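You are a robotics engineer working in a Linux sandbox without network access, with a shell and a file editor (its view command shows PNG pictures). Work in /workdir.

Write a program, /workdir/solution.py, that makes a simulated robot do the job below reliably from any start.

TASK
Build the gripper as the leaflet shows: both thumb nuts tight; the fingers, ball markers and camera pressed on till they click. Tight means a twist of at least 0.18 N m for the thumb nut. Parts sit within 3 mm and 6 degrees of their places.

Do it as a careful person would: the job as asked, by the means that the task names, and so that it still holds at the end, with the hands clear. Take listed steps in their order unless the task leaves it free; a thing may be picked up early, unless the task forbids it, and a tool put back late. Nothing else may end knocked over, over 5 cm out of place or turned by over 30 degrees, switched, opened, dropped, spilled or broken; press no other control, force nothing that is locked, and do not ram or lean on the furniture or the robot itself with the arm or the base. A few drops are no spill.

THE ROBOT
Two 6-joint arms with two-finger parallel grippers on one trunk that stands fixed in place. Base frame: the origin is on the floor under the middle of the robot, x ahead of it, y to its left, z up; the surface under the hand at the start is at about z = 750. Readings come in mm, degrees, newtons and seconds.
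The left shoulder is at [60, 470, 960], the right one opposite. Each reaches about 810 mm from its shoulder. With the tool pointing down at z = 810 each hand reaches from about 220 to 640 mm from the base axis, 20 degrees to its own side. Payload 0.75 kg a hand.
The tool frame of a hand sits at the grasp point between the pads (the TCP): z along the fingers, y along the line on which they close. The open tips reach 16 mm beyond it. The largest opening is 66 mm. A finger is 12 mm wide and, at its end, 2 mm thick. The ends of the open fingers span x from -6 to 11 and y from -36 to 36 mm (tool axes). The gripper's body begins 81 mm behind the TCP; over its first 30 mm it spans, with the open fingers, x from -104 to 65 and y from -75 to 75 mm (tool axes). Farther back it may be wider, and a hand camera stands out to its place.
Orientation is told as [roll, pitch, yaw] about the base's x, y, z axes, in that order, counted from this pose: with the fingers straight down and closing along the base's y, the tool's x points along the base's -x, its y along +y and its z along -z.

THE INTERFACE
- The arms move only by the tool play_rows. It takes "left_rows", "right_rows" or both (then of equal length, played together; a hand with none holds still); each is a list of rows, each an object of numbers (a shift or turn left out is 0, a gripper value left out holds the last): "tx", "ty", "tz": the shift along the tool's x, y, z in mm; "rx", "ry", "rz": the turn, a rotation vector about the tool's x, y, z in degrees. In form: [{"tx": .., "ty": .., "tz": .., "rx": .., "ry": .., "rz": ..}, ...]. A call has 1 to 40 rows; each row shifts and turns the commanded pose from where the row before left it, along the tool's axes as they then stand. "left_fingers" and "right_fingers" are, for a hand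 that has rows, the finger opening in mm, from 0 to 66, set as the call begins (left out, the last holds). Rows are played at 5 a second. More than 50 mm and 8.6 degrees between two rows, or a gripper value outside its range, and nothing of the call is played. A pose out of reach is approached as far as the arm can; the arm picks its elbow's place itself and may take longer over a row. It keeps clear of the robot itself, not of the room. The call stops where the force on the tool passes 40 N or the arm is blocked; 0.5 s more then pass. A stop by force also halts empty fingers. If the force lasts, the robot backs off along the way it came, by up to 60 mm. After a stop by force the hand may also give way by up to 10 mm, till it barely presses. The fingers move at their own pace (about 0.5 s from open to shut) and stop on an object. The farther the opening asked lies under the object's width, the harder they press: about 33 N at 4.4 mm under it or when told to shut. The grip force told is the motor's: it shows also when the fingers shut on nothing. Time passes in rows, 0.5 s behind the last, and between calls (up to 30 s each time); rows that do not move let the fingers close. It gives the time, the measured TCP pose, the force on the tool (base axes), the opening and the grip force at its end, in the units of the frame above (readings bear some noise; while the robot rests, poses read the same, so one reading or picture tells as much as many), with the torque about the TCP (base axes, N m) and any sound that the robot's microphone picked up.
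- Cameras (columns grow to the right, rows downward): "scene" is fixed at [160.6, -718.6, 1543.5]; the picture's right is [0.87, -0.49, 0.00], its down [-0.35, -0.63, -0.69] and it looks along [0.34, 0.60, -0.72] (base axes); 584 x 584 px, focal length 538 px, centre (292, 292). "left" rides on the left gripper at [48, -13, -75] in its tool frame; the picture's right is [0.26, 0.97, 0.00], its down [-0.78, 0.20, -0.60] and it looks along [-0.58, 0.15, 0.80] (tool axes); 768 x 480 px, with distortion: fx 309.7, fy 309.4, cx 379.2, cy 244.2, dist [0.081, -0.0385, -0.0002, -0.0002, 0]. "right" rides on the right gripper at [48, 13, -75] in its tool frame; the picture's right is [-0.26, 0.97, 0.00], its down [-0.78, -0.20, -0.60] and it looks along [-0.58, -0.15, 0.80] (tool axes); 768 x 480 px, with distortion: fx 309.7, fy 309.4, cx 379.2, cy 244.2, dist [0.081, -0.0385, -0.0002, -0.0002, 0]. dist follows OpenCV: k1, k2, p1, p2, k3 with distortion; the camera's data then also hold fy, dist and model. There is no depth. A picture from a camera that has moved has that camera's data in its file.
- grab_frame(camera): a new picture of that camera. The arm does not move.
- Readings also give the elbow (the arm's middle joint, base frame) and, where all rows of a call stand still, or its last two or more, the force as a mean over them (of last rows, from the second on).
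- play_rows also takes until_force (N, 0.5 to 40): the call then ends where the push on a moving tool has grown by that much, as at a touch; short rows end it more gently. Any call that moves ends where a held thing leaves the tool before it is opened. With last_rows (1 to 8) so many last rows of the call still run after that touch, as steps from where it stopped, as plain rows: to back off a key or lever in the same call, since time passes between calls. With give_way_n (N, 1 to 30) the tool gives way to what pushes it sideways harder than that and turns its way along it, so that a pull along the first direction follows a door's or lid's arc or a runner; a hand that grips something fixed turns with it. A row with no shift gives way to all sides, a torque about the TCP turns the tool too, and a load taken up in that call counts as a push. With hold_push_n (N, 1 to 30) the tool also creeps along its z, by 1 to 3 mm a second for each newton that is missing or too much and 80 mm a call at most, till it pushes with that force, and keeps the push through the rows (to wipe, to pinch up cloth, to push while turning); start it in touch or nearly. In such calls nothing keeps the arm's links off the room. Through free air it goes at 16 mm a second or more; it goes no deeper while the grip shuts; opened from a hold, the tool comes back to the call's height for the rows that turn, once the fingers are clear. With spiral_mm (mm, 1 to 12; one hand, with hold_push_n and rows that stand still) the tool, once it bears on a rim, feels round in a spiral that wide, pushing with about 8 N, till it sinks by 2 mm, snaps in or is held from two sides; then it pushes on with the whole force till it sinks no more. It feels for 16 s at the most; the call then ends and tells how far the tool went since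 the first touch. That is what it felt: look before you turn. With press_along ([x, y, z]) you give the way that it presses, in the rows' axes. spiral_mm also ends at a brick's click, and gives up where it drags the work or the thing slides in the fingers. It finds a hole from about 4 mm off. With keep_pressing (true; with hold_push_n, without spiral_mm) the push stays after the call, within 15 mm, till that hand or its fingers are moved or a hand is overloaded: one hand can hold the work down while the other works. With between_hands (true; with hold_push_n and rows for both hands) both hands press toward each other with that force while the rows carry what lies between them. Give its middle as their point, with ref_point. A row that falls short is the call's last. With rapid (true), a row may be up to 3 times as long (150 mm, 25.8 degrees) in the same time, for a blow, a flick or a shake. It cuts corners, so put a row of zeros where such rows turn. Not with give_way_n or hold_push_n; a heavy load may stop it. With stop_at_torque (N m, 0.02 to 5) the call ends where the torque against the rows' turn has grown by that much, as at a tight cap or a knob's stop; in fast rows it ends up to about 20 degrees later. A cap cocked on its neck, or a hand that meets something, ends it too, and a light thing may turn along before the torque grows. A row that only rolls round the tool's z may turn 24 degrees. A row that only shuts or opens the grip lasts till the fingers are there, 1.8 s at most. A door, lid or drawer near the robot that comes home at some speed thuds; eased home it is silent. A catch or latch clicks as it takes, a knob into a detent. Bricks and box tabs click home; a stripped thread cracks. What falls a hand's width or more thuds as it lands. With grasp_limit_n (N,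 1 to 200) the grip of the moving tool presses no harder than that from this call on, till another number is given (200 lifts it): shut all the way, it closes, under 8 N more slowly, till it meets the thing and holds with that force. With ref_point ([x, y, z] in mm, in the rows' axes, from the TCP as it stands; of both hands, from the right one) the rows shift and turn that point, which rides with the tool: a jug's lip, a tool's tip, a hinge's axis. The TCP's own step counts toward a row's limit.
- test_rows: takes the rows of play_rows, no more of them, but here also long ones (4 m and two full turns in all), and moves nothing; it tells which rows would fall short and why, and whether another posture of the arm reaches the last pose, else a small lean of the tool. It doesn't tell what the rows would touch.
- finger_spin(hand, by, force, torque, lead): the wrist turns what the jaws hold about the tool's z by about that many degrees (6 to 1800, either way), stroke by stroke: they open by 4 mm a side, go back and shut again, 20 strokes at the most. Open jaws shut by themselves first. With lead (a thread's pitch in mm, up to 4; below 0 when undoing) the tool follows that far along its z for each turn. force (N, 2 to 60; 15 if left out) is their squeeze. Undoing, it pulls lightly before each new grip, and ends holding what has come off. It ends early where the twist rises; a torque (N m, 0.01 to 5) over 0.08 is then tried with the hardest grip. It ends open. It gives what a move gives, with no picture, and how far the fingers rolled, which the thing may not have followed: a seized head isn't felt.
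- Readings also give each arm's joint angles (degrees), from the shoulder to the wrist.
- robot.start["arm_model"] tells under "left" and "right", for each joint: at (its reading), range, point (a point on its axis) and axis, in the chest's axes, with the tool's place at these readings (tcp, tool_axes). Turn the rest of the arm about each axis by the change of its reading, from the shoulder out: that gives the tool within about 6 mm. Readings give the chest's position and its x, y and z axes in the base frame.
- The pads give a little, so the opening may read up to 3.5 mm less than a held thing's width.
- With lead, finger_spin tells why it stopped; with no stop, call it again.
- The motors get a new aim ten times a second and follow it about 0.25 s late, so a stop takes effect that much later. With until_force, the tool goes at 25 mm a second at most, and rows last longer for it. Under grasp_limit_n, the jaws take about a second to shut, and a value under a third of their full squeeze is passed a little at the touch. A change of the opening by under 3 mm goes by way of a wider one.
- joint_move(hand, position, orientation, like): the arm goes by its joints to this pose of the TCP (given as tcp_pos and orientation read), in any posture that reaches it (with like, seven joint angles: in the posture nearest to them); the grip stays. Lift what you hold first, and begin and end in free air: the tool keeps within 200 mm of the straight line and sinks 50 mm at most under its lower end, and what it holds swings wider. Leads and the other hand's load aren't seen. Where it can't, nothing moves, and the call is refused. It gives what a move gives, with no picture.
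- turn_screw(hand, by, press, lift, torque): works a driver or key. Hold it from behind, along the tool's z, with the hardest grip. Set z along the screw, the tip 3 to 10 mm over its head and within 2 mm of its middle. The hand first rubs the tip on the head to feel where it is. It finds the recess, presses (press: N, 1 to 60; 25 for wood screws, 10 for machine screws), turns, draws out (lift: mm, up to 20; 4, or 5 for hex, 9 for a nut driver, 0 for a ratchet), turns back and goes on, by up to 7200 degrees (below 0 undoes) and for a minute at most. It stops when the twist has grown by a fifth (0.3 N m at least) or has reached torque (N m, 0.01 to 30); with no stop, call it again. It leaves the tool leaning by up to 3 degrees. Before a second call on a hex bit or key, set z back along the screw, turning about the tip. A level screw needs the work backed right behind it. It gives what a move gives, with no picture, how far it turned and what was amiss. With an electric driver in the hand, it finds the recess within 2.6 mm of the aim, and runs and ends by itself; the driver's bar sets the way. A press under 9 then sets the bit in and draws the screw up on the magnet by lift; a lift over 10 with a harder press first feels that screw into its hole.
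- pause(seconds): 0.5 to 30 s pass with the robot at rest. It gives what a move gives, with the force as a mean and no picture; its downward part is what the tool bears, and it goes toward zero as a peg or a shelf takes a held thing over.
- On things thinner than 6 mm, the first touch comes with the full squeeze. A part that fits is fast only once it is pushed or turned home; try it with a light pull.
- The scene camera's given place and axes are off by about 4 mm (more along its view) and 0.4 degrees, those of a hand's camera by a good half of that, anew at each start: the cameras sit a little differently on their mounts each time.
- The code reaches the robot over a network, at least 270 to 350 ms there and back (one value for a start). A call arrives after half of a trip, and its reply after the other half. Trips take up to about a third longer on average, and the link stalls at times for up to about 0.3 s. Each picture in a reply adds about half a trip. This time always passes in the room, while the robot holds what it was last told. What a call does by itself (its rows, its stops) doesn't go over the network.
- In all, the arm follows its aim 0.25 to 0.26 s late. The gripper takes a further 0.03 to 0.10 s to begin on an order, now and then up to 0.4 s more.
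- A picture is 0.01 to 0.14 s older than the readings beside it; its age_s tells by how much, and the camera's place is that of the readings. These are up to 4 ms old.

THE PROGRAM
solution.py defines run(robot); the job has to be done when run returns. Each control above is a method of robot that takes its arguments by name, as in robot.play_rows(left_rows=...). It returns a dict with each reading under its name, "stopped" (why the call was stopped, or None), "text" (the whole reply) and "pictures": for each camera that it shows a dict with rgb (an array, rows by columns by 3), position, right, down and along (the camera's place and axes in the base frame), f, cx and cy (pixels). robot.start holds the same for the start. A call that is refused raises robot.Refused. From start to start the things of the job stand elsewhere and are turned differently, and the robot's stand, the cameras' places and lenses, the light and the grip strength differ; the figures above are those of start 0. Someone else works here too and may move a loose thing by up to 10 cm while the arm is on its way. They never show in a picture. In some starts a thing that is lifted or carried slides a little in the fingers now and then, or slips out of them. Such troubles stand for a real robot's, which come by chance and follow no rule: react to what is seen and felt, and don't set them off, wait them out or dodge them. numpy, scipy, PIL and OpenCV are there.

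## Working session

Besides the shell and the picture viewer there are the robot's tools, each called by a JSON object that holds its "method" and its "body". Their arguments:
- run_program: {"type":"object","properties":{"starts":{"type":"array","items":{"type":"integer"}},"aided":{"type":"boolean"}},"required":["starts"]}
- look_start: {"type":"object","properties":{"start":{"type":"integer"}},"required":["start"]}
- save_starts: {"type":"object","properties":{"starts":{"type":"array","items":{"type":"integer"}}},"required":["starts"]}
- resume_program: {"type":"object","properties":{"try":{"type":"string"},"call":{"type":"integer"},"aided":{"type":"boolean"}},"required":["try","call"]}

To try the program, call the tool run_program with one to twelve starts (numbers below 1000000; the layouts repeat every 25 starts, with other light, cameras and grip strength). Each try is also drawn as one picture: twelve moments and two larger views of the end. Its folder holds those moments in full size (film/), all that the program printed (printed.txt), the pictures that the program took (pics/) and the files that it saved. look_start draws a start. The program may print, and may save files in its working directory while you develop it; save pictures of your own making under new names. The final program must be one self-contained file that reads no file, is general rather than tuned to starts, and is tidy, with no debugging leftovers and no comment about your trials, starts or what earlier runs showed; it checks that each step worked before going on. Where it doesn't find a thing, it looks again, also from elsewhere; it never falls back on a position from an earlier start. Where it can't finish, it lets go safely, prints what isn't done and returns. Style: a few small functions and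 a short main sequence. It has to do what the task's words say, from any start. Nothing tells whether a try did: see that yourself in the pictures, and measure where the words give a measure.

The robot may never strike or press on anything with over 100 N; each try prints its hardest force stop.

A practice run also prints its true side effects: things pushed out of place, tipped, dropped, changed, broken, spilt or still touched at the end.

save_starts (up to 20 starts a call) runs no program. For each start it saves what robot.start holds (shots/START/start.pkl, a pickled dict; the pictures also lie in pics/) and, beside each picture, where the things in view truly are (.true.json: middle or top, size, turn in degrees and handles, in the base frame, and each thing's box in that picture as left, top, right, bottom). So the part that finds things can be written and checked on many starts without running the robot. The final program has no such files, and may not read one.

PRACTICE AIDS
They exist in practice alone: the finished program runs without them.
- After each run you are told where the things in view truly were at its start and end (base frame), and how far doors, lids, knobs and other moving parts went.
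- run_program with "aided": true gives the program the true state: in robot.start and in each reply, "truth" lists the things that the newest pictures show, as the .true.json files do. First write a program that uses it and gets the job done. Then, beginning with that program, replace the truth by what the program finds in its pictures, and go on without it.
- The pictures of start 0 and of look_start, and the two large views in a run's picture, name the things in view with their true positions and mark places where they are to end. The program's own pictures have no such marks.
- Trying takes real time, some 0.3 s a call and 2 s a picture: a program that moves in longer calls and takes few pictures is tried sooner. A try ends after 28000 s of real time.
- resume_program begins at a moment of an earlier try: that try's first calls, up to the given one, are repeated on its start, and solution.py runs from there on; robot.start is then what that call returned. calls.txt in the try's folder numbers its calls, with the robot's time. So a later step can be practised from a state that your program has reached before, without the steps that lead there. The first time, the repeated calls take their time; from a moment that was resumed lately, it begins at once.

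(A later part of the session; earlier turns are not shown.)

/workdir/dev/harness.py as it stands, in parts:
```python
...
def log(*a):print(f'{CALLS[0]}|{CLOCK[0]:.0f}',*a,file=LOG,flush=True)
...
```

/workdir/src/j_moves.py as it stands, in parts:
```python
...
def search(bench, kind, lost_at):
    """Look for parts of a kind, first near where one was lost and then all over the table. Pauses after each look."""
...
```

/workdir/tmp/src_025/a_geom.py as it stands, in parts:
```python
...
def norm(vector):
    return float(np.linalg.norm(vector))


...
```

```bash
cd /workdir; python - <<'E'
import re,glob,numpy as np
for f in sorted(glob.glob('/workdir/runs/02[456]_*/log.txt')):
    first=False;prev=''
    for l in open(f):
        if 'at grasp' in l:first=True
        if 'slipped' in l and 'TROUBLE' in l:print(f[14:26],l.strip()[:60],'   <',prev.strip()[:70])
        m=re.search(r'load (.*?) \[(.*?)\] \[(.*?)\]',l)
        if m:
            v=np.array(m[3].split(),float);s=max(map(float,m[2].split(',')))
            if (np.linalg.norm(v[:3])>(4 if first else 2.5) or abs(v[4])>6) and s>.5:print(f[14:26],l.split()[0],'first' if first else 'later',m[1],s,v.round(1),'<',prev.split()[1] if prev else '')
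            first=False
        if 'play_rows' not in l:prev=l
E
```

```text
024_start10/ 334|814 first thumb nut 0.74 [-7.9  0.2  0.4  0.1 -0.7 -0. ] < at
024_start10/ 435|1057 later thumb nut 0.61 [ 4.3  0.7 -6.8 -0.   7.2 -0.4] < creep
024_start10/ 445|1077 later thumb nut 0.64 [-3.8 -0.5  4.5 -0.5 -5.1  0.1] < >
024_start10/ 470|1126 later thumb nut 0.78 [ 2.4 -0.8 -2.  -0.5 24.5  0.6] < creep
024_start10/ 546|1292 later thumb nut 0.64 [ 1.7  0.2 -4.8  0.2  3.3 -0.1] < creep
024_start10/ 656|1523 later thumb nut 0.61 [ 0.6  0.  -3.3 -0.4  1.4  0. ] < creep
024_start10/ 688|1588 later thumb nut 0.62 [ 2.6 -0.1 -6.  -0.6 32.3 -0.5] < >
024_start13/ 172|486 later driver board 0.63 [-1.2  0.2  1.  -0.4 -6.4 -0.4] < bear
024_start14/ 162|448 first driver board 0.75 [ 0.4 -0.4  0.4  0.2  7.   0.4] < at
024_start14/ 175|480 later driver board 0.56 [ -3.6  -0.    4.   -0.1 -15.8  -0.3] < entered
024_start14/ 324|804 later pinion 0.69 [-2.3 -0.4  2.8 -0.2  5.5 -0. ] < peck
024_start14/ 374|915 later rack 0.7 [  2.3   1.   -4.    0.4 -16.    1.3] < creep
024_start14/ 377|921 later rack 0.67 [  0.1  -0.9  -0.5  -1.  -21.2  -0.8] < creep
024_start14/ 744|1836 later ball marker 0.66 [ 2.4  0.7 -0.9 -1.9  6.5  0.8] < peck
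024_start14/ 759|1868 later ball marker 0.64 [ 2.2  0.4 -0.6 -0.8  6.7  0.3] < peck
024_start16/ 159|422 first driver board 0.78 [ 0.3  0.1 -0.1  0.   7.1  0.4] < at
024_start16/ 384|878 later rack 0.54 [ 0.4  0.3 -3.9 -0.6 11.8 -1.6] < creep
024_start16/ 388|897 later rack 0.66 [-1.1 -0.5  1.8  0.4  8.3  2.6] < TROUBLE
024_start18/ 157|433 first driver board 0.73 [ 0.4  0.6  0.8 -0.5  6.1  0.6] < at
024_start21/ 146|406 first driver board 0.82 [ 0.2 -0.   0.2  0.1  7.1 -0. ] < at
024_start21/ 154|428 later driver board 0.54 [ -4.7   0.    4.7  -0.  -18.3  -0.4] < entered
024_start3/l 141|386 first driver board 0.83 [ 0.4 -0.8 -0.2  0.9  8.9  0.8] < at
024_start3/l 151|409 later driver board 0.58 [-2.2  0.1  1.8  0.7 -5.1 -0.6] < entered
024_start3/l 158|426 later driver board 0.71 [ 1.3  0.4 -1.3 -0.5  8.3 -0. ] < at
024_start3/l 187|488 later driver board 0.58 [ -2.    0.4   1.5  -1.1 -12.2  -1.2] < entered
024_start3/l 189|494 later driver board 0.7 [ 3.   0.2 -4.2  1.   6.5  1.5] < bear
024_start3/l 285|702 later pinion 0.66 [-0.5  0.  -0.2 -0.2 10.3  0.1] < peck
024_start3/l 493|1354 later rack 0.73 [-1.2 -0.  -0.1 -0.2  9.6 -0.4] < creep
024_start4/l 161|463 first driver board 0.79 [ 0.2 -0.5  0.3  0.4  7.7  0.7] < at
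024_start4/l 693|1750 later ball marker 0.56 [ 3.1  1.3 -0.4 -3.6 11.5  1.4] < creep
024_start4/l 700|1763 later ball marker 0.67 [ 2.5  0.6 -0.6 -1.7  7.9  0.6] < peck
024_start4/l 712|1788 later ball marker 0.64 [ 3.1  0.7 -1.9 -1.8  8.1  0.6] < peck
024_start4/l 723|1811 later ball marker 0.64 [ 3.2  0.8 -1.7 -2.   8.8  0.7] < peck
024_start4/l 758|1895 later ball marker 0.6 [ 1.9 -0.5 -0.9  1.4  8.  -0.4] < peck
024_start4/l 764|1915 later ball marker 0.78 [-1.8  0.5  0.5 -1.4 -8.   1.2] < [-16.37
024_start5/l 159|424 first driver board 0.86 [ 0.1 -0.  -0.2  0.1  6.2  0.5] < at
024_start5/l 170|452 later driver board 0.52 [-0.  -0.2 -1.1 -0.  -6.8 -0.2] < entered
024_start5/l 444|1150 later rack 0.72 [  1.2   0.1  -0.5   0.  -16.5  -0.1] < creep
024_start6/l 107|316 TROUBLE motor it slipped out of the jaws    < 106|313   at grasp [-1.15 -2.67 -0.04  0.4  -0.17 -0.23] gap 27.3 28
024_start6/l 136|375 later motor 0.54 [-10.   -0.1   4.4  -0.3 -35.6   0.6] < bear
024_start6/l 138|382 later motor 0.63 [ 3.   1.1  1.5  0.6  1.8 -0.8] < bear
024_start6/l 179|477 first driver board 0.74 [-0.4 -0.6 -0.1  0.5  6.6  0.4] < at
024_start6/l 189|499 later driver board 0.63 [ -4.2   0.1   4.   -0.4 -18.4  -0.6] < entered
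024_start6/l 352|885 later cover 0.79 [ 0.2 -0.   2.5  0.1  0.9 -0.1] < load
024_start6/l 360|901 later cover 0.85 [ 0.8  0.  -0.7 -0.2 -6.6  0.1] < peck
024_start6/l 384|955 TROUBLE thumb nut it slipped out of the jaws    < 383|952   load thumb nut [0.82] [-0.35 -0.1  -0.24 -0.01  0.5   0.  ] 
024_start6/l 443|1093 later thumb nut 0.63 [  5.2   1.4 -12.2   0.1   7.1  -0.7] < line
024_start6/l 447|1105 later thumb nut 0.62 [-3.6 -0.7  4.1  0.  -1.  -0.3] < bear
024_start6/l 472|1153 later thumb nut 0.72 [-0.8 -0.1 -3.2 -0.  22.1  0. ] < creep
024_start8/l 177|499 first driver board 0.72 [-0.1 -0.3  0.2  0.4  6.5  0.1] < at
024_start8/l 194|542 later driver board 0.62 [-0.9 -0.   0.6  0.  -7.  -0. ] < bear
024_start8/l 197|547 later driver board 0.77 [ 0.9  0.  -0.6  0.   6.5  0.2] < at
024_start8/l 202|559 later driver board 0.54 [-1.9  0.2  2.   0.1 -9.  -0.1] < entered
024_start9/l 139|379 first driver board 0.8 [-0.3 -0.5 -0.3  1.   6.9 -0.2] < at
024_start9/l 267|656 later rack 0.69 [-1.1  0.1 -1.  -0.6 13.8 -0.4] < creep
025_start100 151|378 first driver board 0.75 [-0.2  0.6 -0.1 -0.2  6.1 -0.2] < at
025_start100 241|572 later pinion 0.66 [-2.4 -0.5  3.1  0.1  5.2  0.1] < peck
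025_start101 110|306 first motor 0.7 [  2.4  -0.4  -8.7  12.6   3.6 -88.9] < at
025_start101 134|364 first driver board 0.82 [ 0.8  0.2 -0.1 -0.2  6.3  0.3] < at
025_start102 164|417 first driver board 0.86 [ 0.2 -0.2  0.4  0.1  6.7  0.3] < at
025_start102 285|704 later rack 0.79 [  1.4   0.4  -1.   -1.5 -12.7   1. ] < creep
025_start102 486|1206 later cover 0.82 [-0.1 -0.1  3.   0.1  2.  -0.2] < load
025_start107 144|402 first driver board 0.73 [ 0.3 -0.6 -0.6  0.7  6.8  0.6] < at
025_start111 257|660 later pinion 0.59 [-2.2  0.3  2.7  0.  -8.6 -0. ] < lowered
025_start111 277|715 later rack 0.58 [ 1.6  0.5 -2.4 -0.9 -2.  -0.6] < load
025_start112 279|657 later rack 0.68 [ 0.7  0.2 -2.  -0.   7.5  0.1] < lowered
025_start112 282|662 later rack 0.51 [ 0.4  0.5 -2.8 -1.2  3.8 -2.3] < lowered
025_start112 285|669 later rack 0.54 [-1.4 -0.1  2.8  2.  10.   0.6] < lowered
025_start112 336|802 later thumb nut 0.84 [-0.2 -1.4  6.6 -0.  -0.1  0.9] < load
025_start112 339|807 later thumb nut 0.81 [ -0.1  -0.2   3.7   0.8 -23.3   0.2] < creep
025_start112 343|816 TROUBLE thumb nut it slipped out of the jaws    < 342|813   line 1.29 [ 1.06 -1.08  0.32 -0.45 -0.3   0.03]
025_start112 776|1936 later ball marker 0.54 [-0.6 -0.3  4.1 -0.2  7.4 -0.2] < bear
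025_start112 786|1956 TROUBLE ball marker it slipped out of the jaws    < 784|1951   height -17.0
025_start115 541|1371 later rack 0.7 [-1.   0.  -0.3 -0.6 10.3 -1.1] < lowered
025_start115 775|1965 first finger 0.7 [-3.4 -0.4  2.6  0.4 -0.6  0.9] < at
025_start115 853|2166 first ball marker 0.66 [  3.7  -0.1   2.5  -0.6 -20.8   2. ] < at
025_start117 218|573 TROUBLE pinion it slipped out of the jaws    < 217|571   at grasp [ 1.81 -0.19 -1.73  0.28  0.47  0.17] gap 12.2 14
025_start117 250|656 TROUBLE pinion it slipped out of the jaws    < 249|654   at grasp [ 0.11  0.25 -1.32  0.22  0.06 -0.47] gap 12.6 14
025_start117 389|986 TROUBLE cover it slipped out of the jaws    < 388|983   at grasp [ 0.17  0.21 -0.69 -0.18 -0.08 -0.17] gap 55.6 56
025_start120 121|327 first motor 0.77 [ 1.4  0.2 -4.4  0.6 -0.4  0.8] < at
025_start120 254|614 later rack 0.79 [ 0.7  0.  -0.8 -0.4 -6.5  0.5] < creep
025_start120 591|1429 later ball marker 0.57 [ -9.1   0.4  -0.7  -1.3 -26.2   0.6] < load
025_start120 594|1435 later ball marker 0.65 [ 8.1 -0.4 -3.   0.9 26.5  1. ] < creep
025_start122 223|580 later pinion 0.66 [-0.2 -0.  -0.6 -0.2  7.1  0. ] < peck
025_start122 275|685 later rack 0.75 [ 0.5  0.  -0.9 -0.6 -6.5  1. ] < creep
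025_start122 342|831 TROUBLE thumb nut it slipped out of the jaws    < 341|828   load thumb nut [0.79] [-0.21 -0.42 -0.19  0.1   0.07  0.01] 
025_start122 444|1114 later thumb nut 0.66 [  8.6   0.5 -14.   -0.4   0.2  -0.7] < [-35.32
026_start201 94|287 TROUBLE base it slipped out of the jaws    < 93|282   at grasp [ 0.01 -0.54 -0.79  0.15  0.04  0.05] gap 35.4 35.4
026_start201 126|364 first motor 0.72 [ 1.   0.3 -4.3  1.2  0.3  0.8] < at
026_start201 149|413 first driver board 0.71 [-0.2 -0.3  0.1  0.3  6.1  0.1] < at
026_start201 212|550 later pinion 0.7 [-0.2  0.1 -0.5 -0.4  6.8  0.5] < peck
026_start201 529|1298 later finger 0.52 [-0.4 -1.2  7.4 -0.8 25.3  4.5] < TROUBLE
026_start202 159|405 first driver board 0.82 [ 0.  -0.5  0.   0.6  6.7  0.5] < at
026_start202 464|1256 first rack 0.63 [ 5.9 -0.4 -1.9  1.5  0.9  0.2] < at
026_start202 481|1298 first rack 0.67 [-0.2 -0.2 -1.7 -0.7  7.5 -0.4] < at
026_start202 534|1422 TROUBLE cover it slipped out of the jaws    < 533|1418   load cover [0.88] [ 0.25 -0.21 -0.06 -0.03 -0.26 -0.07] gap
026_start202 553|1469 TROUBLE cover it slipped out of the jaws    < 552|1460   load cover [0.71] [-0.02 -0.17 -0.03  0.17  0.24  0.08] gap
026_start203 129|367 first motor 0.68 [ 0.9  1.2 -4.7  2.6  3.2  0.8] < at
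026_start203 151|419 first driver board 0.81 [ 0.3 -0.5 -0.1  0.5  6.3  0.2] < at
026_start203 327|804 later cover 0.88 [ 0.2 -0.1  3.9  0.3  1.3  0.1] < load
026_start206 106|307 first motor 0.69 [ 0.4  0.4 -6.3  1.  -0.4  0.8] < at
026_start206 131|360 first driver board 0.77 [ 0.2 -0.4  0.8  0.4  7.6  0.4] < at
026_start207 137|414 first driver board 0.84 [ 0.3 -0.5 -0.2  0.4  6.2  0.2] < at
026_start211 150|396 first driver board 0.85 [ 0.2  0.1 -0.2 -0.   6.4 -0.1] < at
026_start212 136|377 later motor 0.63 [ 0.3 -0.3  2.7 -0.3 -2.  -0.3] < creep
026_start212 242|587 later pinion 0.68 [-2.5 -0.4  3.6 -0.4 -6.9 -0. ] < bear
026_start212 528|1258 later finger 0.72 [ 1.3 -0.1  2.2 -0.9 -1.8  0.5] < load
026_start214 150|412 first driver board 0.85 [ 0.  -0.3 -0.4  0.3  6.7  0.2] < at
026_start216 221|561 later pinion 0.69 [-0.6 -0.  -0.1 -0.   8.4 -0. ] < peck
026_start222 161|439 first driver board 0.82 [ 0.2 -0.1  0.4  0.5  7.9  0.5] < at
026_start222 276|688 later rack 0.74 [ 0.8  0.1 -1.   0.2 -8.8  0.4] < creep
026_start223 162|447 first driver board 0.81 [ 0.4 -0.6  0.5  0.6  8.5  0.9] < at
026_start223 242|619 later pinion 0.66 [-0.2 -0.1 -0.5 -0.   8.6  0. ] < peck
026_start223 264|670 first rack 0.62 [-2.8  0.2  1.  -0.7 14.4 -1. ] < at
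026_start223 340|845 later cover 0.84 [-0.4 -0.   7.4 -0.  16.  -0.1] < load
026_start223 341|847 TROUBLE cover it slipped out of the jaws    < 340|845   line 3.84 [-7.19 -2.07 -1.1   0.05 16.14 -0.5 ]
```

```bash
cd /workdir; cat dev/k6.py | head -20; C=0 python dev/k6.py 026_start223:330 026_start223:334 026_start223:340 026_start223:346 026_start223:349 026_start202:558
```

```text
# k6.py RUN:call ... : whole picture crops
exec(open('/workdir/dev/env.py').read())
L=[]
for a in sys.argv[1:]:
    r,c=a.split(':');im=cv2.imread(f'runs/{r}/k/{int(c):04d}.jpg');im=(255*(im/255)**.8).astype('u1')
    L.append(cv2.resize(im[20:400,200:580] if os.environ.get('C','1')=='1' else im,None,fx=float(os.environ.get('Z',1)),fy=float(os.environ.get('Z',1))))
cv2.imwrite('tmp/a.png',grid(L,min(len(L),1540//L[0].shape[1])))
```

View /workdir/tmp/a.png

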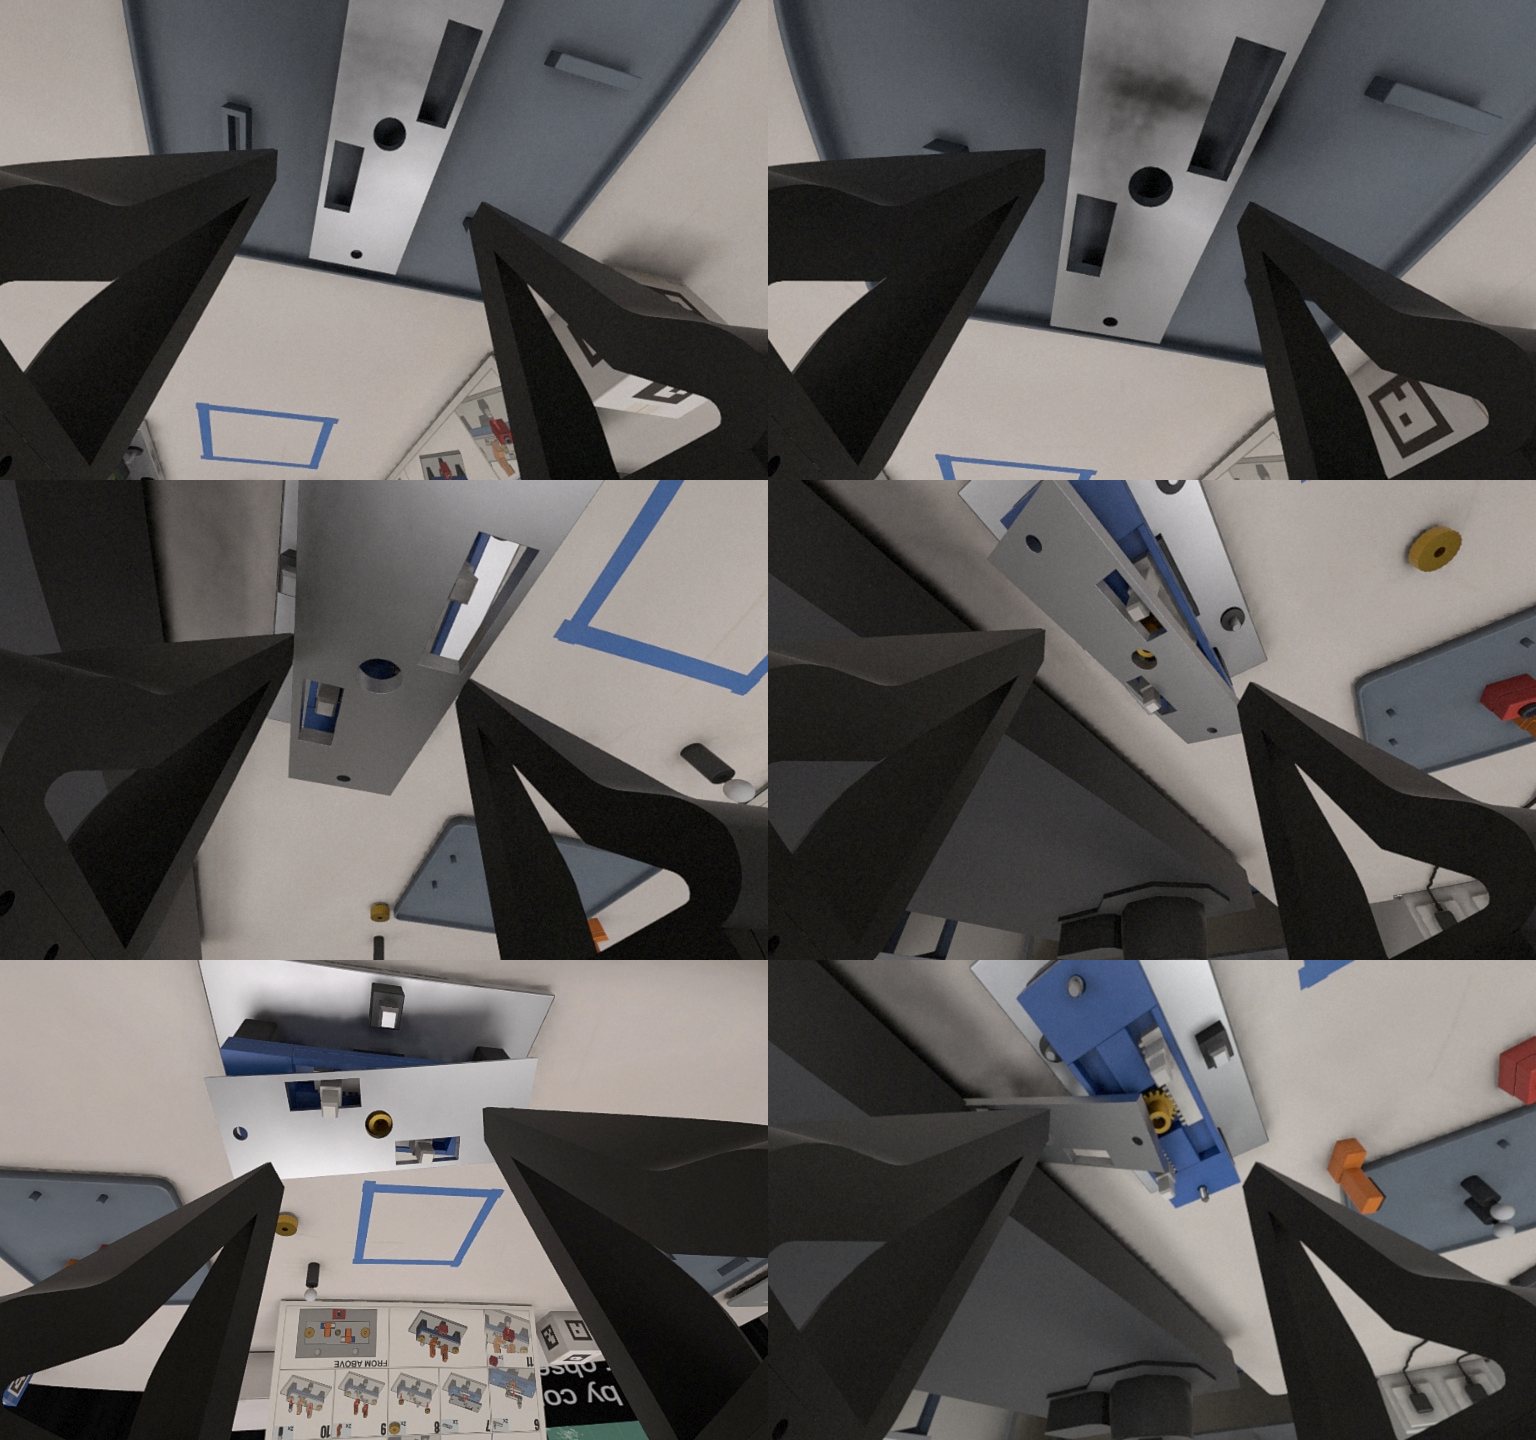

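```bash
cd /workdir; wc -l src/*.py; cat src/c_parts.py src/i_bench.py
```

```text
    86 src/a_geom.py
   136 src/b_shape.py
   189 src/c_parts.py
   148 src/d_see.py
   227 src/e_find.py
   183 src/f_arm.py
    91 src/g_hand.py
   194 src/h_plan.py
   257 src/i_bench.py
   274 src/j_moves.py
   314 src/k_build.py
    44 src/l_main.py
  2143 total

# ---------------------------------------------------------------- the parts (z = 0 is each one's underside)


def base_shape():
    shape = Shape(4)
    shape.box((-105, 105), (-60, 60), (0, 10), "metal", 2.3, weight=0.6, foot=0.6)
    for k in (-1, 1):
        shape.box((75 * k - 9.65, 75 * k + 9.65), (-27.7, 27.7), (10, 43.5), "black", 1)
        shape.peg(75 * k, 0, (43.5, 75), 2.85, 2, "metal")
        shape.rod(50 * k, 47, (10, 13.2), 8.95, "black")
        shape.peg(50 * k, 47, (13.2, 24.5), 3.5, 2.65, "metal")
        for y, out_x, out_y, in_x, in_y in ((0, 17.7, 17.7, 14.8, 14.8), (23.45, 28.4, 5.05, 25.5, 2.15)):
            shape.box((-out_x, out_x), sorted((y + k * in_y, y + k * out_y)), (10, 20.5), "black")
            shape.box(sorted((k * in_x, k * out_x)), (y - in_y, y + in_y), (10, 20.5), "black")
    shape.box((-9, 9), (-55, -37), (10, 27.9), "black", 1)
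    shape.square_peg(0, -46, (27.9, 42), 5.15, 3.55, "metal")
    return shape.finish()


def motor_shape():
    shape = Shape(2)
    shape.box((-14.1, 14.1), (-14.1, 14.1), (0, 31.6), "metal", 1.5, spots=False)
    shape.rod(0, 0, (31.6, 32.6), 8, "metal", 0.6)
    shape.peg(0, 0, (32.6, 52.6), 4.16, 3, "metal")
    for side in (turn(z=angle) for angle in (0, 90, 180, 270)):
        for z, up in ((7.6, -1), (25, 1)):
            shape.line(*apply(side, [(14.1, -12, z), (14.1, 12, z)]), side[:3, 0], (0, 0, up), 0, "black", 1, RIM)
        for y, z in itertools.product((-8, 0, 8), (12, 20)):
            shape.spot(apply(side, (14.1, y, z)), side[:3, 0], "black")
    return shape.finish()


def board_shape():
    shape = Shape()
    shape.box((-25, 25), (-1.5, 1.5), (0, 30), "green")
    return shape.finish()


def deck_shape():
    shape = Shape(4)
    shape.box((-85, 85), (-28, 28), (0, 6.2), "blue")
    for k in (-1, 1):
        shape.box(sorted((50.1 * k, 85 * k)), (-28, 28), (6.2, 17), "blue")
        shape.box((-50.1, 50.1), sorted((24.35 * k, 28 * k)), (6.2, 17), "blue")
        shape.box(sorted((17.3 * k, 50.1 * k)), (-9.05, 9.05), (6.2, 17), "blue")
        shape.hole(75 * k, 0, 17, 3.7, "metal")
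    shape.hole(0, 0, 6.2, 5.2, "metal")
    shape.finish()
    shape.edges[(np.abs(shape.edges[:, :2]) < (60, 26)).all(1), 13] = PAINTS.index("metal")
    return shape


def pinion_shape():
    shape = Shape(1.5)
    shape.rod(0, 0, (0, 10.5), 11.9, "brass", 0.2)
    shape.rod(0, 0, (10.5, 23.8), 6.9, "brass", foot=0.3)
    shape.hole(0, 0, 23.8, 4.2, "metal")
    shape.finish()
    shape.edges[shape.edges[:, 2] > 10.6, 13] = PAINTS.index("metal")
    return shape


def rack_shape():
    shape = Shape()
    shape.box((-30, 30), (-5.5, 5.6), (0, 10), "white", foot=0.4)
    shape.edges = [edge for edge in shape.edges if edge[1] > -5 or abs(edge[3]) < 0.5]
    shape.box((-25.6, -14.4), (-5.6, 5.6), (10, 25.8), "white", 0.5)
    shape.square_peg(-20, 0, (25.8, 41.3), 4, 3, "white")
    for x in np.arange(-27.2, 28, 3.9):
        shape.line((x - 1, -8.1, 10), (x + 1, -8.1, 10), (0, 0, 1), (0, -1, 0), 0, "white", 0.7)
        shape.line((x + 1, -5.5, 10), (x + 2.9, -5.5, 10), (0, 0, 1), (0, -1, 0), 0, "white", 0.7, RIM)
        for k in (-1, 1):
            shape.line((x + k, -8.1, 10), (x + k, -5.5, 10), (0, 0, 1), (k, 0, 0), 0, "white", 0.7, RIM)
    shape.finish()
    shape.spots[shape.spots[:, 5] == 0, 6] = PAINTS.index("metal")  # its sides lie in the shade
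    return shape


def cover_shape():
    shape = Shape(4)
    shape.box((-85, 85), (-28, 28), (0, 7), "metal")
    shape.hole(0, 0, 7, 7.7, "metal")
    for k in (-1, 1):
        shape.hole(75 * k, 0, 7, 3.65, "metal")
        shape.window(sorted((9 * k, 47 * k)), sorted((-10.15 * k, -24.55 * k)), 7, "metal")
    return shape.finish()


def nut_shape():
    shape = Shape(2)
    shape.rod(0, 0, (0, 4), 7, "brass", 0)
    shape.rod(0, 0, (4, 14), 12.5, "brass")
    shape.hole(0, 0, 14, 3.25, "metal")
    shape.hole(0, 0, 0, 3.25, "metal", up=-1)
    return shape.finish()


def finger_shape():
    shape = Shape()
    shape.box((-8, 8), (-27, 8), (0, 22), "orange", 0.5)
    shape.box((-6, 6), (-27, -7.6), (22, 62), "orange", 1)
    shape.box((6, 8.3), (-26.3, -8.3), (37, 61.3), "black", 0.5)
    return shape.finish()


def marker_shape():
    shape = Shape()
    shape.rod(0, 0, (0, 30), 7.85, "black", foot=0.3)
    shape.rod(0, 0, (30, 37), 2.5, "black", 0.5, top=0)
    shape.ball(43, 7.9, "white")
    return shape.finish()


def camera_shape():
    shape = Shape()
    shape.box((-16.9, 16.9), (-11.95, 11.95), (0, 29.8), "red", 1)
    shape.rod(0, 0, (29.8, 36), 7.8, "black")
    shape.hole(0, 0, 36, 5.45, "metal")
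    return shape.finish()


def leaflet_shape():
    """The leaflet's sheet and the prop behind it; z is toward the reader."""
    shape = Shape(100)
    for depth, low, high in ((20, 0, 297), (80, -20, 170), (160, -60, 80)):
        shape.box((-210, 210), (max(low, 0), high), (-depth, 0), "white", spots=False)
    return shape.finish()


class Kind:
    """A sort of part.

    turns: how often it looks the same in a full turn (0: it is round). grips: (point, closing way, width).
    falls: turns that bring it to its other ways of lying. wobble: how far (mm, degrees) it may lie off the bare table.
    """

    def __init__(self, name, shape, paint, turns, grips, falls=(), wobble=(2.5, 0.7)):
        self.name, self.shape, self.paint, self.turns = name, shape, paint, turns
        self.grips, self.falls, self.wobble = grips, falls, wobble
        self.long = shape.size > 100
        self.spacing, self.detail = (80, 85) if self.long else (45, 55)
        self.yields = ((0,), (0, -5, 5, -10, 10)) if self.long else ((0, -12, 12, -24, 24), (0, -8, 8))


SIDEWAYS, ENDWAYS, ASLANT = [(90, 0, 0), (-90, 0, 0)], [(0, 90, 0), (0, -90, 0)], [(17, 0, 0)]
BASE = Kind("base", base_shape(), "black", 1, [((0, 0, 19.5), 0, 35.4), ((0, 5.4, 19.5), 90, 46.2)], wobble=(1, 0.5))
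MOTOR = Kind("motor", motor_shape(), "black", 4, [((0, 0, 22), 0, 28)], SIDEWAYS[:1])
BOARD = Kind("driver board", board_shape(), "green", 2, [((0, 0, 22), 0, 50)], SIDEWAYS[:1], (4, 3))
DECK = Kind("deck", deck_shape(), "blue", 2, [((0, 0, 11), 90, 56)], ASLANT + SIDEWAYS[:1], (11, 8))
PINION = Kind("pinion", pinion_shape(), "brass", 0, [((0, 0, 21.5), 0, 14), ((0, 0, 6), 0, 23.8)], [(90, 0, 0), (110, 0, 0), (180, 0, 0)])
RACK = Kind("rack", rack_shape(), "white", 1, [((-20, 0, 22.5), 90, 11.5), ((-20, 0, 22.5), 0, 11)], SIDEWAYS)
COVER = Kind("cover", cover_shape(), "metal", 2, [((0, 0, 9), 90, 56)], ASLANT, (13, 5))
NUT = Kind("thumb nut", nut_shape(), "brass", 0, [((0, 1.5, 11), 0, 25)], SIDEWAYS[:1])
FINGER = Kind("finger", finger_shape(), "orange", 1,
              [((0, -1, 18), 0, 16), ((1.15, -17.3, 48), 0, 14.3), ((0, -17.3, 42), 90, 19.4)], SIDEWAYS[:1] + ENDWAYS)
MARKER = Kind("ball marker", marker_shape(), "black", 0, [((0, 0, 23), 0, 16)], SIDEWAYS[:1])
CAMERA = Kind("camera", camera_shape(), "red", 2, [((0, 0, 22), 0, 34), ((0, 0, 22), 90, 24)], SIDEWAYS[:1] + ENDWAYS[:1])
PARTS = (MOTOR, BOARD, DECK, PINION, RACK, COVER, NUT, FINGER, MARKER, CAMERA)
LEAFLET = Kind("leaflet", leaflet_shape(), "white", 1, [])
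LEAFLET_PRINT = [(-200, 73, 270, 290), (60, 182, 8, 72), (-85, 0, 18, 70), (-190, -135, 12, 60),
                 *[(u - 30, u + 30, v - 22, v + 22) for u in range(-160, 161, 80) for v in (128, 218)]]


class Step:
    """One part of the leaflet: its place on the base, how deep it slides on, and from how high it must come.

    lean: the turn that dips one corner into a pocket that has no chamfer. finish: "click" or "screw".
    host: the step of a sliding part that carries this one; the place is then counted from that part.
    """

    def __init__(self, kind, place, depth, rise=0.0, lean=None, finish=None, host=None):
        self.kind, self.place, self.depth, self.rise = kind, place, depth, max(depth, rise)
        self.lean, self.finish, self.host = lean, finish, host


HALVES = (turn(z=0), turn(z=180))
RACK_STEPS = [Step(RACK, half @ shift(-8, 17.5, 50), 11) for half in HALVES]
STEPS = [Step(MOTOR, shift(z=10), 10.5, lean=(5.5, -5.5)),
         Step(BOARD, shift(0, 23.45, 10), 10.5, lean=(6, -3.5)),
         Step(DECK, shift(z=44), 31),
         Step(PINION, shift(z=50), 12.6),
         *RACK_STEPS,
         Step(COVER, shift(z=61), 14, 30),
         *[Step(NUT, half @ shift(75, 0, 68), 7, finish="screw") for half in HALVES],
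         *[Step(FINGER, shift(-20, 0, 26), 15, finish="click", host=rack) for rack in RACK_STEPS],
         *[Step(MARKER, shift(x, 47, 13.2), 11.5, finish="click") for x in (-50, 50)],
         Step(CAMERA, shift(0, -46, 28), 14, finish="click")]


# ---------------------------------------------------------------- the bench


class Bench:
    """What the program knows of the table: the base, the parts built onto it and those that lie about."""

    def __init__(self, robot):
        self.robot, self.gauge = robot, Gauge()
        self.arms = {side: Arm(robot, side, self.gauge.errors[self.gauge.share(side)]) for side in SIDES}
        self.leaflet, self.loose, self.built = find_leaflet(robot.start["pictures"]["scene"]), [], {}
        self.base_lost = False
        self.lost_at = None  # where a part that is missing was last known to be
        self.moves = 0       # how often a part was only brought nearer since the last one was built on

    def clock(self):
        return max(arm.reply["clock"] for arm in self.arms.values())

    def place_of(self, step):
        return step.place if step.host is None else self.built[step.host] @ step.place

    def seat_of(self, step):
        return self.gauge.base @ self.place_of(step)

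    def open_steps(self, kind):
        return [step for step in STEPS if step.kind is kind and step not in self.built]

    def likeliest(self, kind):
        """The best seen loose parts of a kind, as many as are still needed."""
        parts = sorted((thing for thing in self.loose if thing.kind is kind), key=lambda thing: -thing.score - thing.sure)
        return parts[:len(self.open_steps(kind))]

    def assembly(self):
        base = self.gauge.base
        return [] if base is None else [Thing(BASE, base)] + [Thing(step.kind, base @ place) for step, place in self.built.items()]

    def things(self, without=None):
        """All that the hand must keep clear of."""
        fixed = [] if without is not None and without.kind is BASE else self.assembly()
        likely = [thing for kind in PARTS for thing in self.likeliest(kind) if thing.score > 0.55]
        return [self.leaflet, *fixed, *(thing for thing in self.loose if thing is not without and (thing.sure or thing in likely))]

    def members(self):
        return [(BASE.shape, np.eye(4))] + [(step.kind.shape, place) for step, place in self.built.items()]


def park_pose(side):
    return shift(250, SIDES[side] * 560, 1080) @ DOWN


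def go(bench, arm, goal, opening=None):
    """Bring the tool to a pose in free air, with the other arm out of the way."""
    for other in bench.arms.values():
        if other is not arm and gap_between(other.pose, park_pose(other.side))[0] > 40:
            travel(bench, other, park_pose(other.side))
    travel(bench, arm, goal, opening)


def travel(bench, arm, goal, opening=None):
    for _ in range(3):
        if arm.astray:
            arm.jump(joints_for(arm.side, raised(arm.side, arm.pose, 8)))
        arm.follow(route(arm, goal, bench.things(arm.load)), opening)
        if max(np.divide(gap_between(arm.pose, goal), (25, 12))) < 1:
            return
        log("travel stopped", arm.reply["text"][:300], twist(inv(goal) @ arm.pose))  #LOG
        arm.astray = True
    raise Stuck(f"the {arm.side} arm was stopped on its way")


def look(bench, arm, target, distance, slope, swing=0):
    """A shot of the target from about this distance, or None if the arm can't get there.

    The camera looks down and, by the slope, away from the shoulder; the swing (degrees) takes it round the target.
    """
    def fits(tool):
        balls = placed(tool, arm_balls(arm))
        return lowest(balls) > TABLE + (85 if distance > 190 else 70) and clearance(balls, bench.things()) > 30

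    ray = apply(turn(z=heading(target - shoulder(arm.side)) + swing), (slope, 0, -1))
    tool = view_pose(arm, target, distance, ray, fits)
    if tool is not None:
        with contextlib.suppress(Stuck):
            go(bench, arm, tool, 66 if arm.load is None else None)
            return take_shot(arm)


def nearer_arm(bench, point):
    return bench.arms["left" if point[1] > 0 else "right"]


def held(arm):
    """The arm's load, as something that hides what is behind it."""
    return [] if arm.load is None else [(arm.load.shape, arm.pose @ arm.load.pose)]


def measure_base(bench, arm, shot, slack=(1.2, 0.6)):
    """Fit the assembly in a shot and learn from it. Gives the base's pose as this camera sees it, or None."""
    gauge, members, spread, poses = bench.gauge, bench.members(), bench.gauge.spread.copy(), []
    if arm.load is not None and arm.load.kind.long:  # it hides most of the base, so earlier views count for more
        slack = (0.5, 0.08)
    for more, tries, spans, least in ((slack, 1, (8, 4, 2), 0.52), (slack, 4, (12, 6, 3, 2), 0.48), ((8, 4), 14, (16, 9, 4, 2), 0.5)):
        gauge.loosen(*more)
        prior = gauge.prior(arm)
        pose, match, stiffness = best_fit(shot, members, prior, held(arm), tries, spans)
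        poses.append(pose)
        log("  base", arm.side, round(match, 2), twist(inv(gauge.base) @ pose), round(surprise(pose, prior), 1))  #LOG
        keep(shot, "base", [(s, pose @ p) for s, p in members] + held(arm))  #LOG
        agreed = len(poses) == 3 and max(np.divide(gap_between(poses[0], pose), (1.5, 1))) < 1
        if match > (0.38 if agreed else least) and surprise(pose, prior) < 40:
            return gauge.learn(arm, pose, stiffness)
    gauge.spread = spread


def find_base(bench):
    """Look over the middle of the table till the base, or the long part that covers it, is seen."""
    last = (450, 20) if bench.gauge.base is None else bench.gauge.base[:2, 3]
    kind, place = [(BASE, np.eye(4)), *((step.kind, place) for step, place in bench.built.items() if step.kind.long)][-1]
    for offset, side in itertools.product([(0, 0), (40, 130), (40, -130), (-100, 0), (0, 280), (0, -280)], SIDES):
        arm, middle = bench.arms[side], np.r_[np.add(last, offset), TABLE + place[2, 3]]
        shot = look(bench, arm, middle, 330, 0.35)
        spots = spots_near(middle, 170, kind.spacing, middle[2] + 1 - kind.wobble[0])
        for thing in detect(shot, kind, spots, count=2)[:2] if shot else []:
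            log("base?", round(thing.score, 2), twist(thing.pose))  #LOG
            if thing.score > 0.3 and confirm_base(bench, arm, thing.pose @ inv(place)):
                bench.base_lost = False
                return
    raise Trouble("the base was not found")


def confirm_base(bench, arm, pose):
    """Take a closer look at what may be the base."""
    gauge = bench.gauge
    before, spread = gauge.base, gauge.spread.copy()
    flat = shift(*pose[:2, 3], TABLE if before is None else before[2, 3]) @ turn(z=heading(pose[:3, 0]))
    gauge.base = flat
    shot = look(bench, arm, apply(flat, (0, 0, 25)), 260, 0.5)
    for gauge.base in (flat, flat @ turn(z=180)) if shot else ():
        gauge.loosen(12, 4)
        if settle_base(bench, arm, shot):
            return True
    gauge.base, gauge.spread = before, spread
    return False


def settle_base(bench, arm, shot):
    """Like measure_base, for a shot in which the base may lie far from where it is expected."""
    gauge = bench.gauge
    pose, match, _ = best_fit(shot, bench.members(), belief(gauge.base, 14, 14, 7, 2.5, 2.5, 4), tries=25, spans=(14, 8, 4, 2))
    pose, match, stiffness = refine(shot, bench.members(), pose, gauge.prior(arm), spans=(3, 2))
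    log("  settle", arm.side, round(match, 2), twist(inv(gauge.base) @ pose))  #LOG
    keep(shot, "settle", [(s, pose @ p) for s, p in bench.members()])  #LOG
    found = match > (0.52 if bench.built else 0.6)
    if found:
        gauge.learn(arm, pose, stiffness)
    return found


def calibrate(bench, arm):
    """Learn an arm's errors from views of the base from all sides."""
    good = 0
    for swing in (0, 75, 150, 210, 285, 20, 110, 250, 330, 180):
        shot = look(bench, arm, apply(bench.gauge.base, (0, 0, 20)), 230 if good else 280, 0.7, swing)
        if shot:
            seen = good > 1 and measure_base(bench, arm, shot, (0.1, 0.05)) is not None
            good += seen or settle_base(bench, arm, shot)
        if good == 6:
            return True
    return False


def table_cells(bench):
    """Points all over the part of the table that the arms can reach."""
    cells = [np.array([x, y, TABLE]) for y in range(-675, 676, 45) for x in range(235, 830, 45)]
    return [cell for cell in cells if min(norm(cell - shoulder(side)) for side in SIDES) < 810
            and clearance(np.array([[*cell, 0]]), [bench.leaflet]) > 10]


def in_sight(bench, shot, cell, distance):
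    points = cell + np.array([(-18, -18, 0), (18, -18, 0), (-18, 18, 0), (18, 18, 0), (0, 0, 45)])
    seen = apply(inv(shot.pose), points)
    return (norm(seen[0]) < distance and (seen[:, 2] > 0.55 * norm(seen[0])).all() and shot.sees(shot.pixels(seen)).all()
            and not any(hidden(shot, cell + (0, 0, 15), thing) for thing in bench.things() if thing.kind.long))


def hidden(shot, point, thing):
    to_own = inv(thing.pose)
    return thing.shape.hides(apply(to_own, [point]), apply(to_own, shot.pose[:3, 3]))[0]


def key_points(kind):
    """The points of a part's underside that must come into line."""
    half = 0.9 * kind.shape.high[0] * bool(kind.turns)
    return np.array([(-half, 0, 0), (half, 0, 0)])


def started(step, seat, pose, play=4.0):
    """Whether a part at this pose has begun to go into its place."""
    points = apply(inv(seat) @ pose, key_points(step.kind))
    return (pose[2, 2] > 0.95 and norm(points.mean(0)[:2]) < play
            and -4 < points[:, 2].max() < step.depth + (2 if step.finish == "screw" else -3))


def possible(bench, thing):
    """Whether a loose part can be there: not inside the assembly, unless it is going into its place."""
    return (clearance(balls_of(thing) * (1, 1, 1, 0), bench.assembly()) > -4
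            or any(started(step, bench.seat_of(step), thing.pose) for step in bench.open_steps(thing.kind)))


def notice(bench, shot, kinds, cells, fallen):
    """Add the parts that a shot shows near these cells to the loose ones."""
    fixed = [bench.leaflet] + bench.assembly()
    for kind in kinds:
        for thing in detect(shot, kind, distant(cells, 60) if kind.long else cells, fallen, 5, hiding(fixed[1:], cells)):
            if (thing.score > 0.42 and clearance(np.array([[*thing.middle, 0]]), fixed) > 1 and not hidden(shot, thing.middle, bench.leaflet)
                    and possible(bench, thing) and not any(other.kind is kind and overlap(thing, other) for other in fixed)):
                bench.loose.append(thing)
    bench.loose = distinct(bench.loose)


def hiding(things, points):
    """Those of the things that are near enough to hide something at these points, as (shape, pose)."""
    return [(thing.shape, thing.pose) for thing in things
            if any(norm(thing.middle - point) < 70 + thing.shape.size / 2 for point in points)]


def sweep(bench, kinds, cells, distance, fallen=False, swing=0):
    """Look at these cells of the table, first ones first, and notice parts. Pauses after each look."""
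    cells = [cell for cell in cells if clearance(np.array([[*cell + (0, 0, 5), 0]]), bench.assembly()) > 0]
    while cells:
        target = np.mean([cell for cell in cells if norm(cell - cells[0]) < 0.4 * distance], axis=0)
        arm = nearer_arm(bench, target)
        shot = look(bench, arm, target, distance, 0.45, swing)
        shown = [norm(cell - target) < 40 or cell is cells[0] or bool(shot) and in_sight(bench, shot, cell, 1.35 * distance) for cell in cells]
        if shot:
            notice(bench, shot, kinds, list(itertools.compress(cells, shown)), fallen)
            keep(shot, "sweep", [(t.shape, t.pose) for t in bench.loose])  #LOG
        log("sweep", arm.side, target, bool(shot), sum(shown), len(cells))  #LOG
        cells = [cell for cell, done in zip(cells, shown) if not done]
        yield


def survey(bench):
    """Find the base, learn the arms' errors and look for all parts."""
    for side, arm in bench.arms.items():
        arm.jump(joints_for(side, park_pose(side)))
    again = find_leaflet(bench.robot.grab_frame(camera="scene")["pictures"]["scene"])
    bench.leaflet = max(bench.leaflet, again, key=lambda thing: thing.score)
    find_base(bench)
    for arm in bench.arms.values():
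        if not calibrate(bench, arm):
            find_base(bench)
            calibrate(bench, arm)
        log("errors", arm.errors, twist(bench.gauge.base))  #LOG
    for _ in sweep(bench, PARTS, table_cells(bench), 300):
        pass
    return True
```

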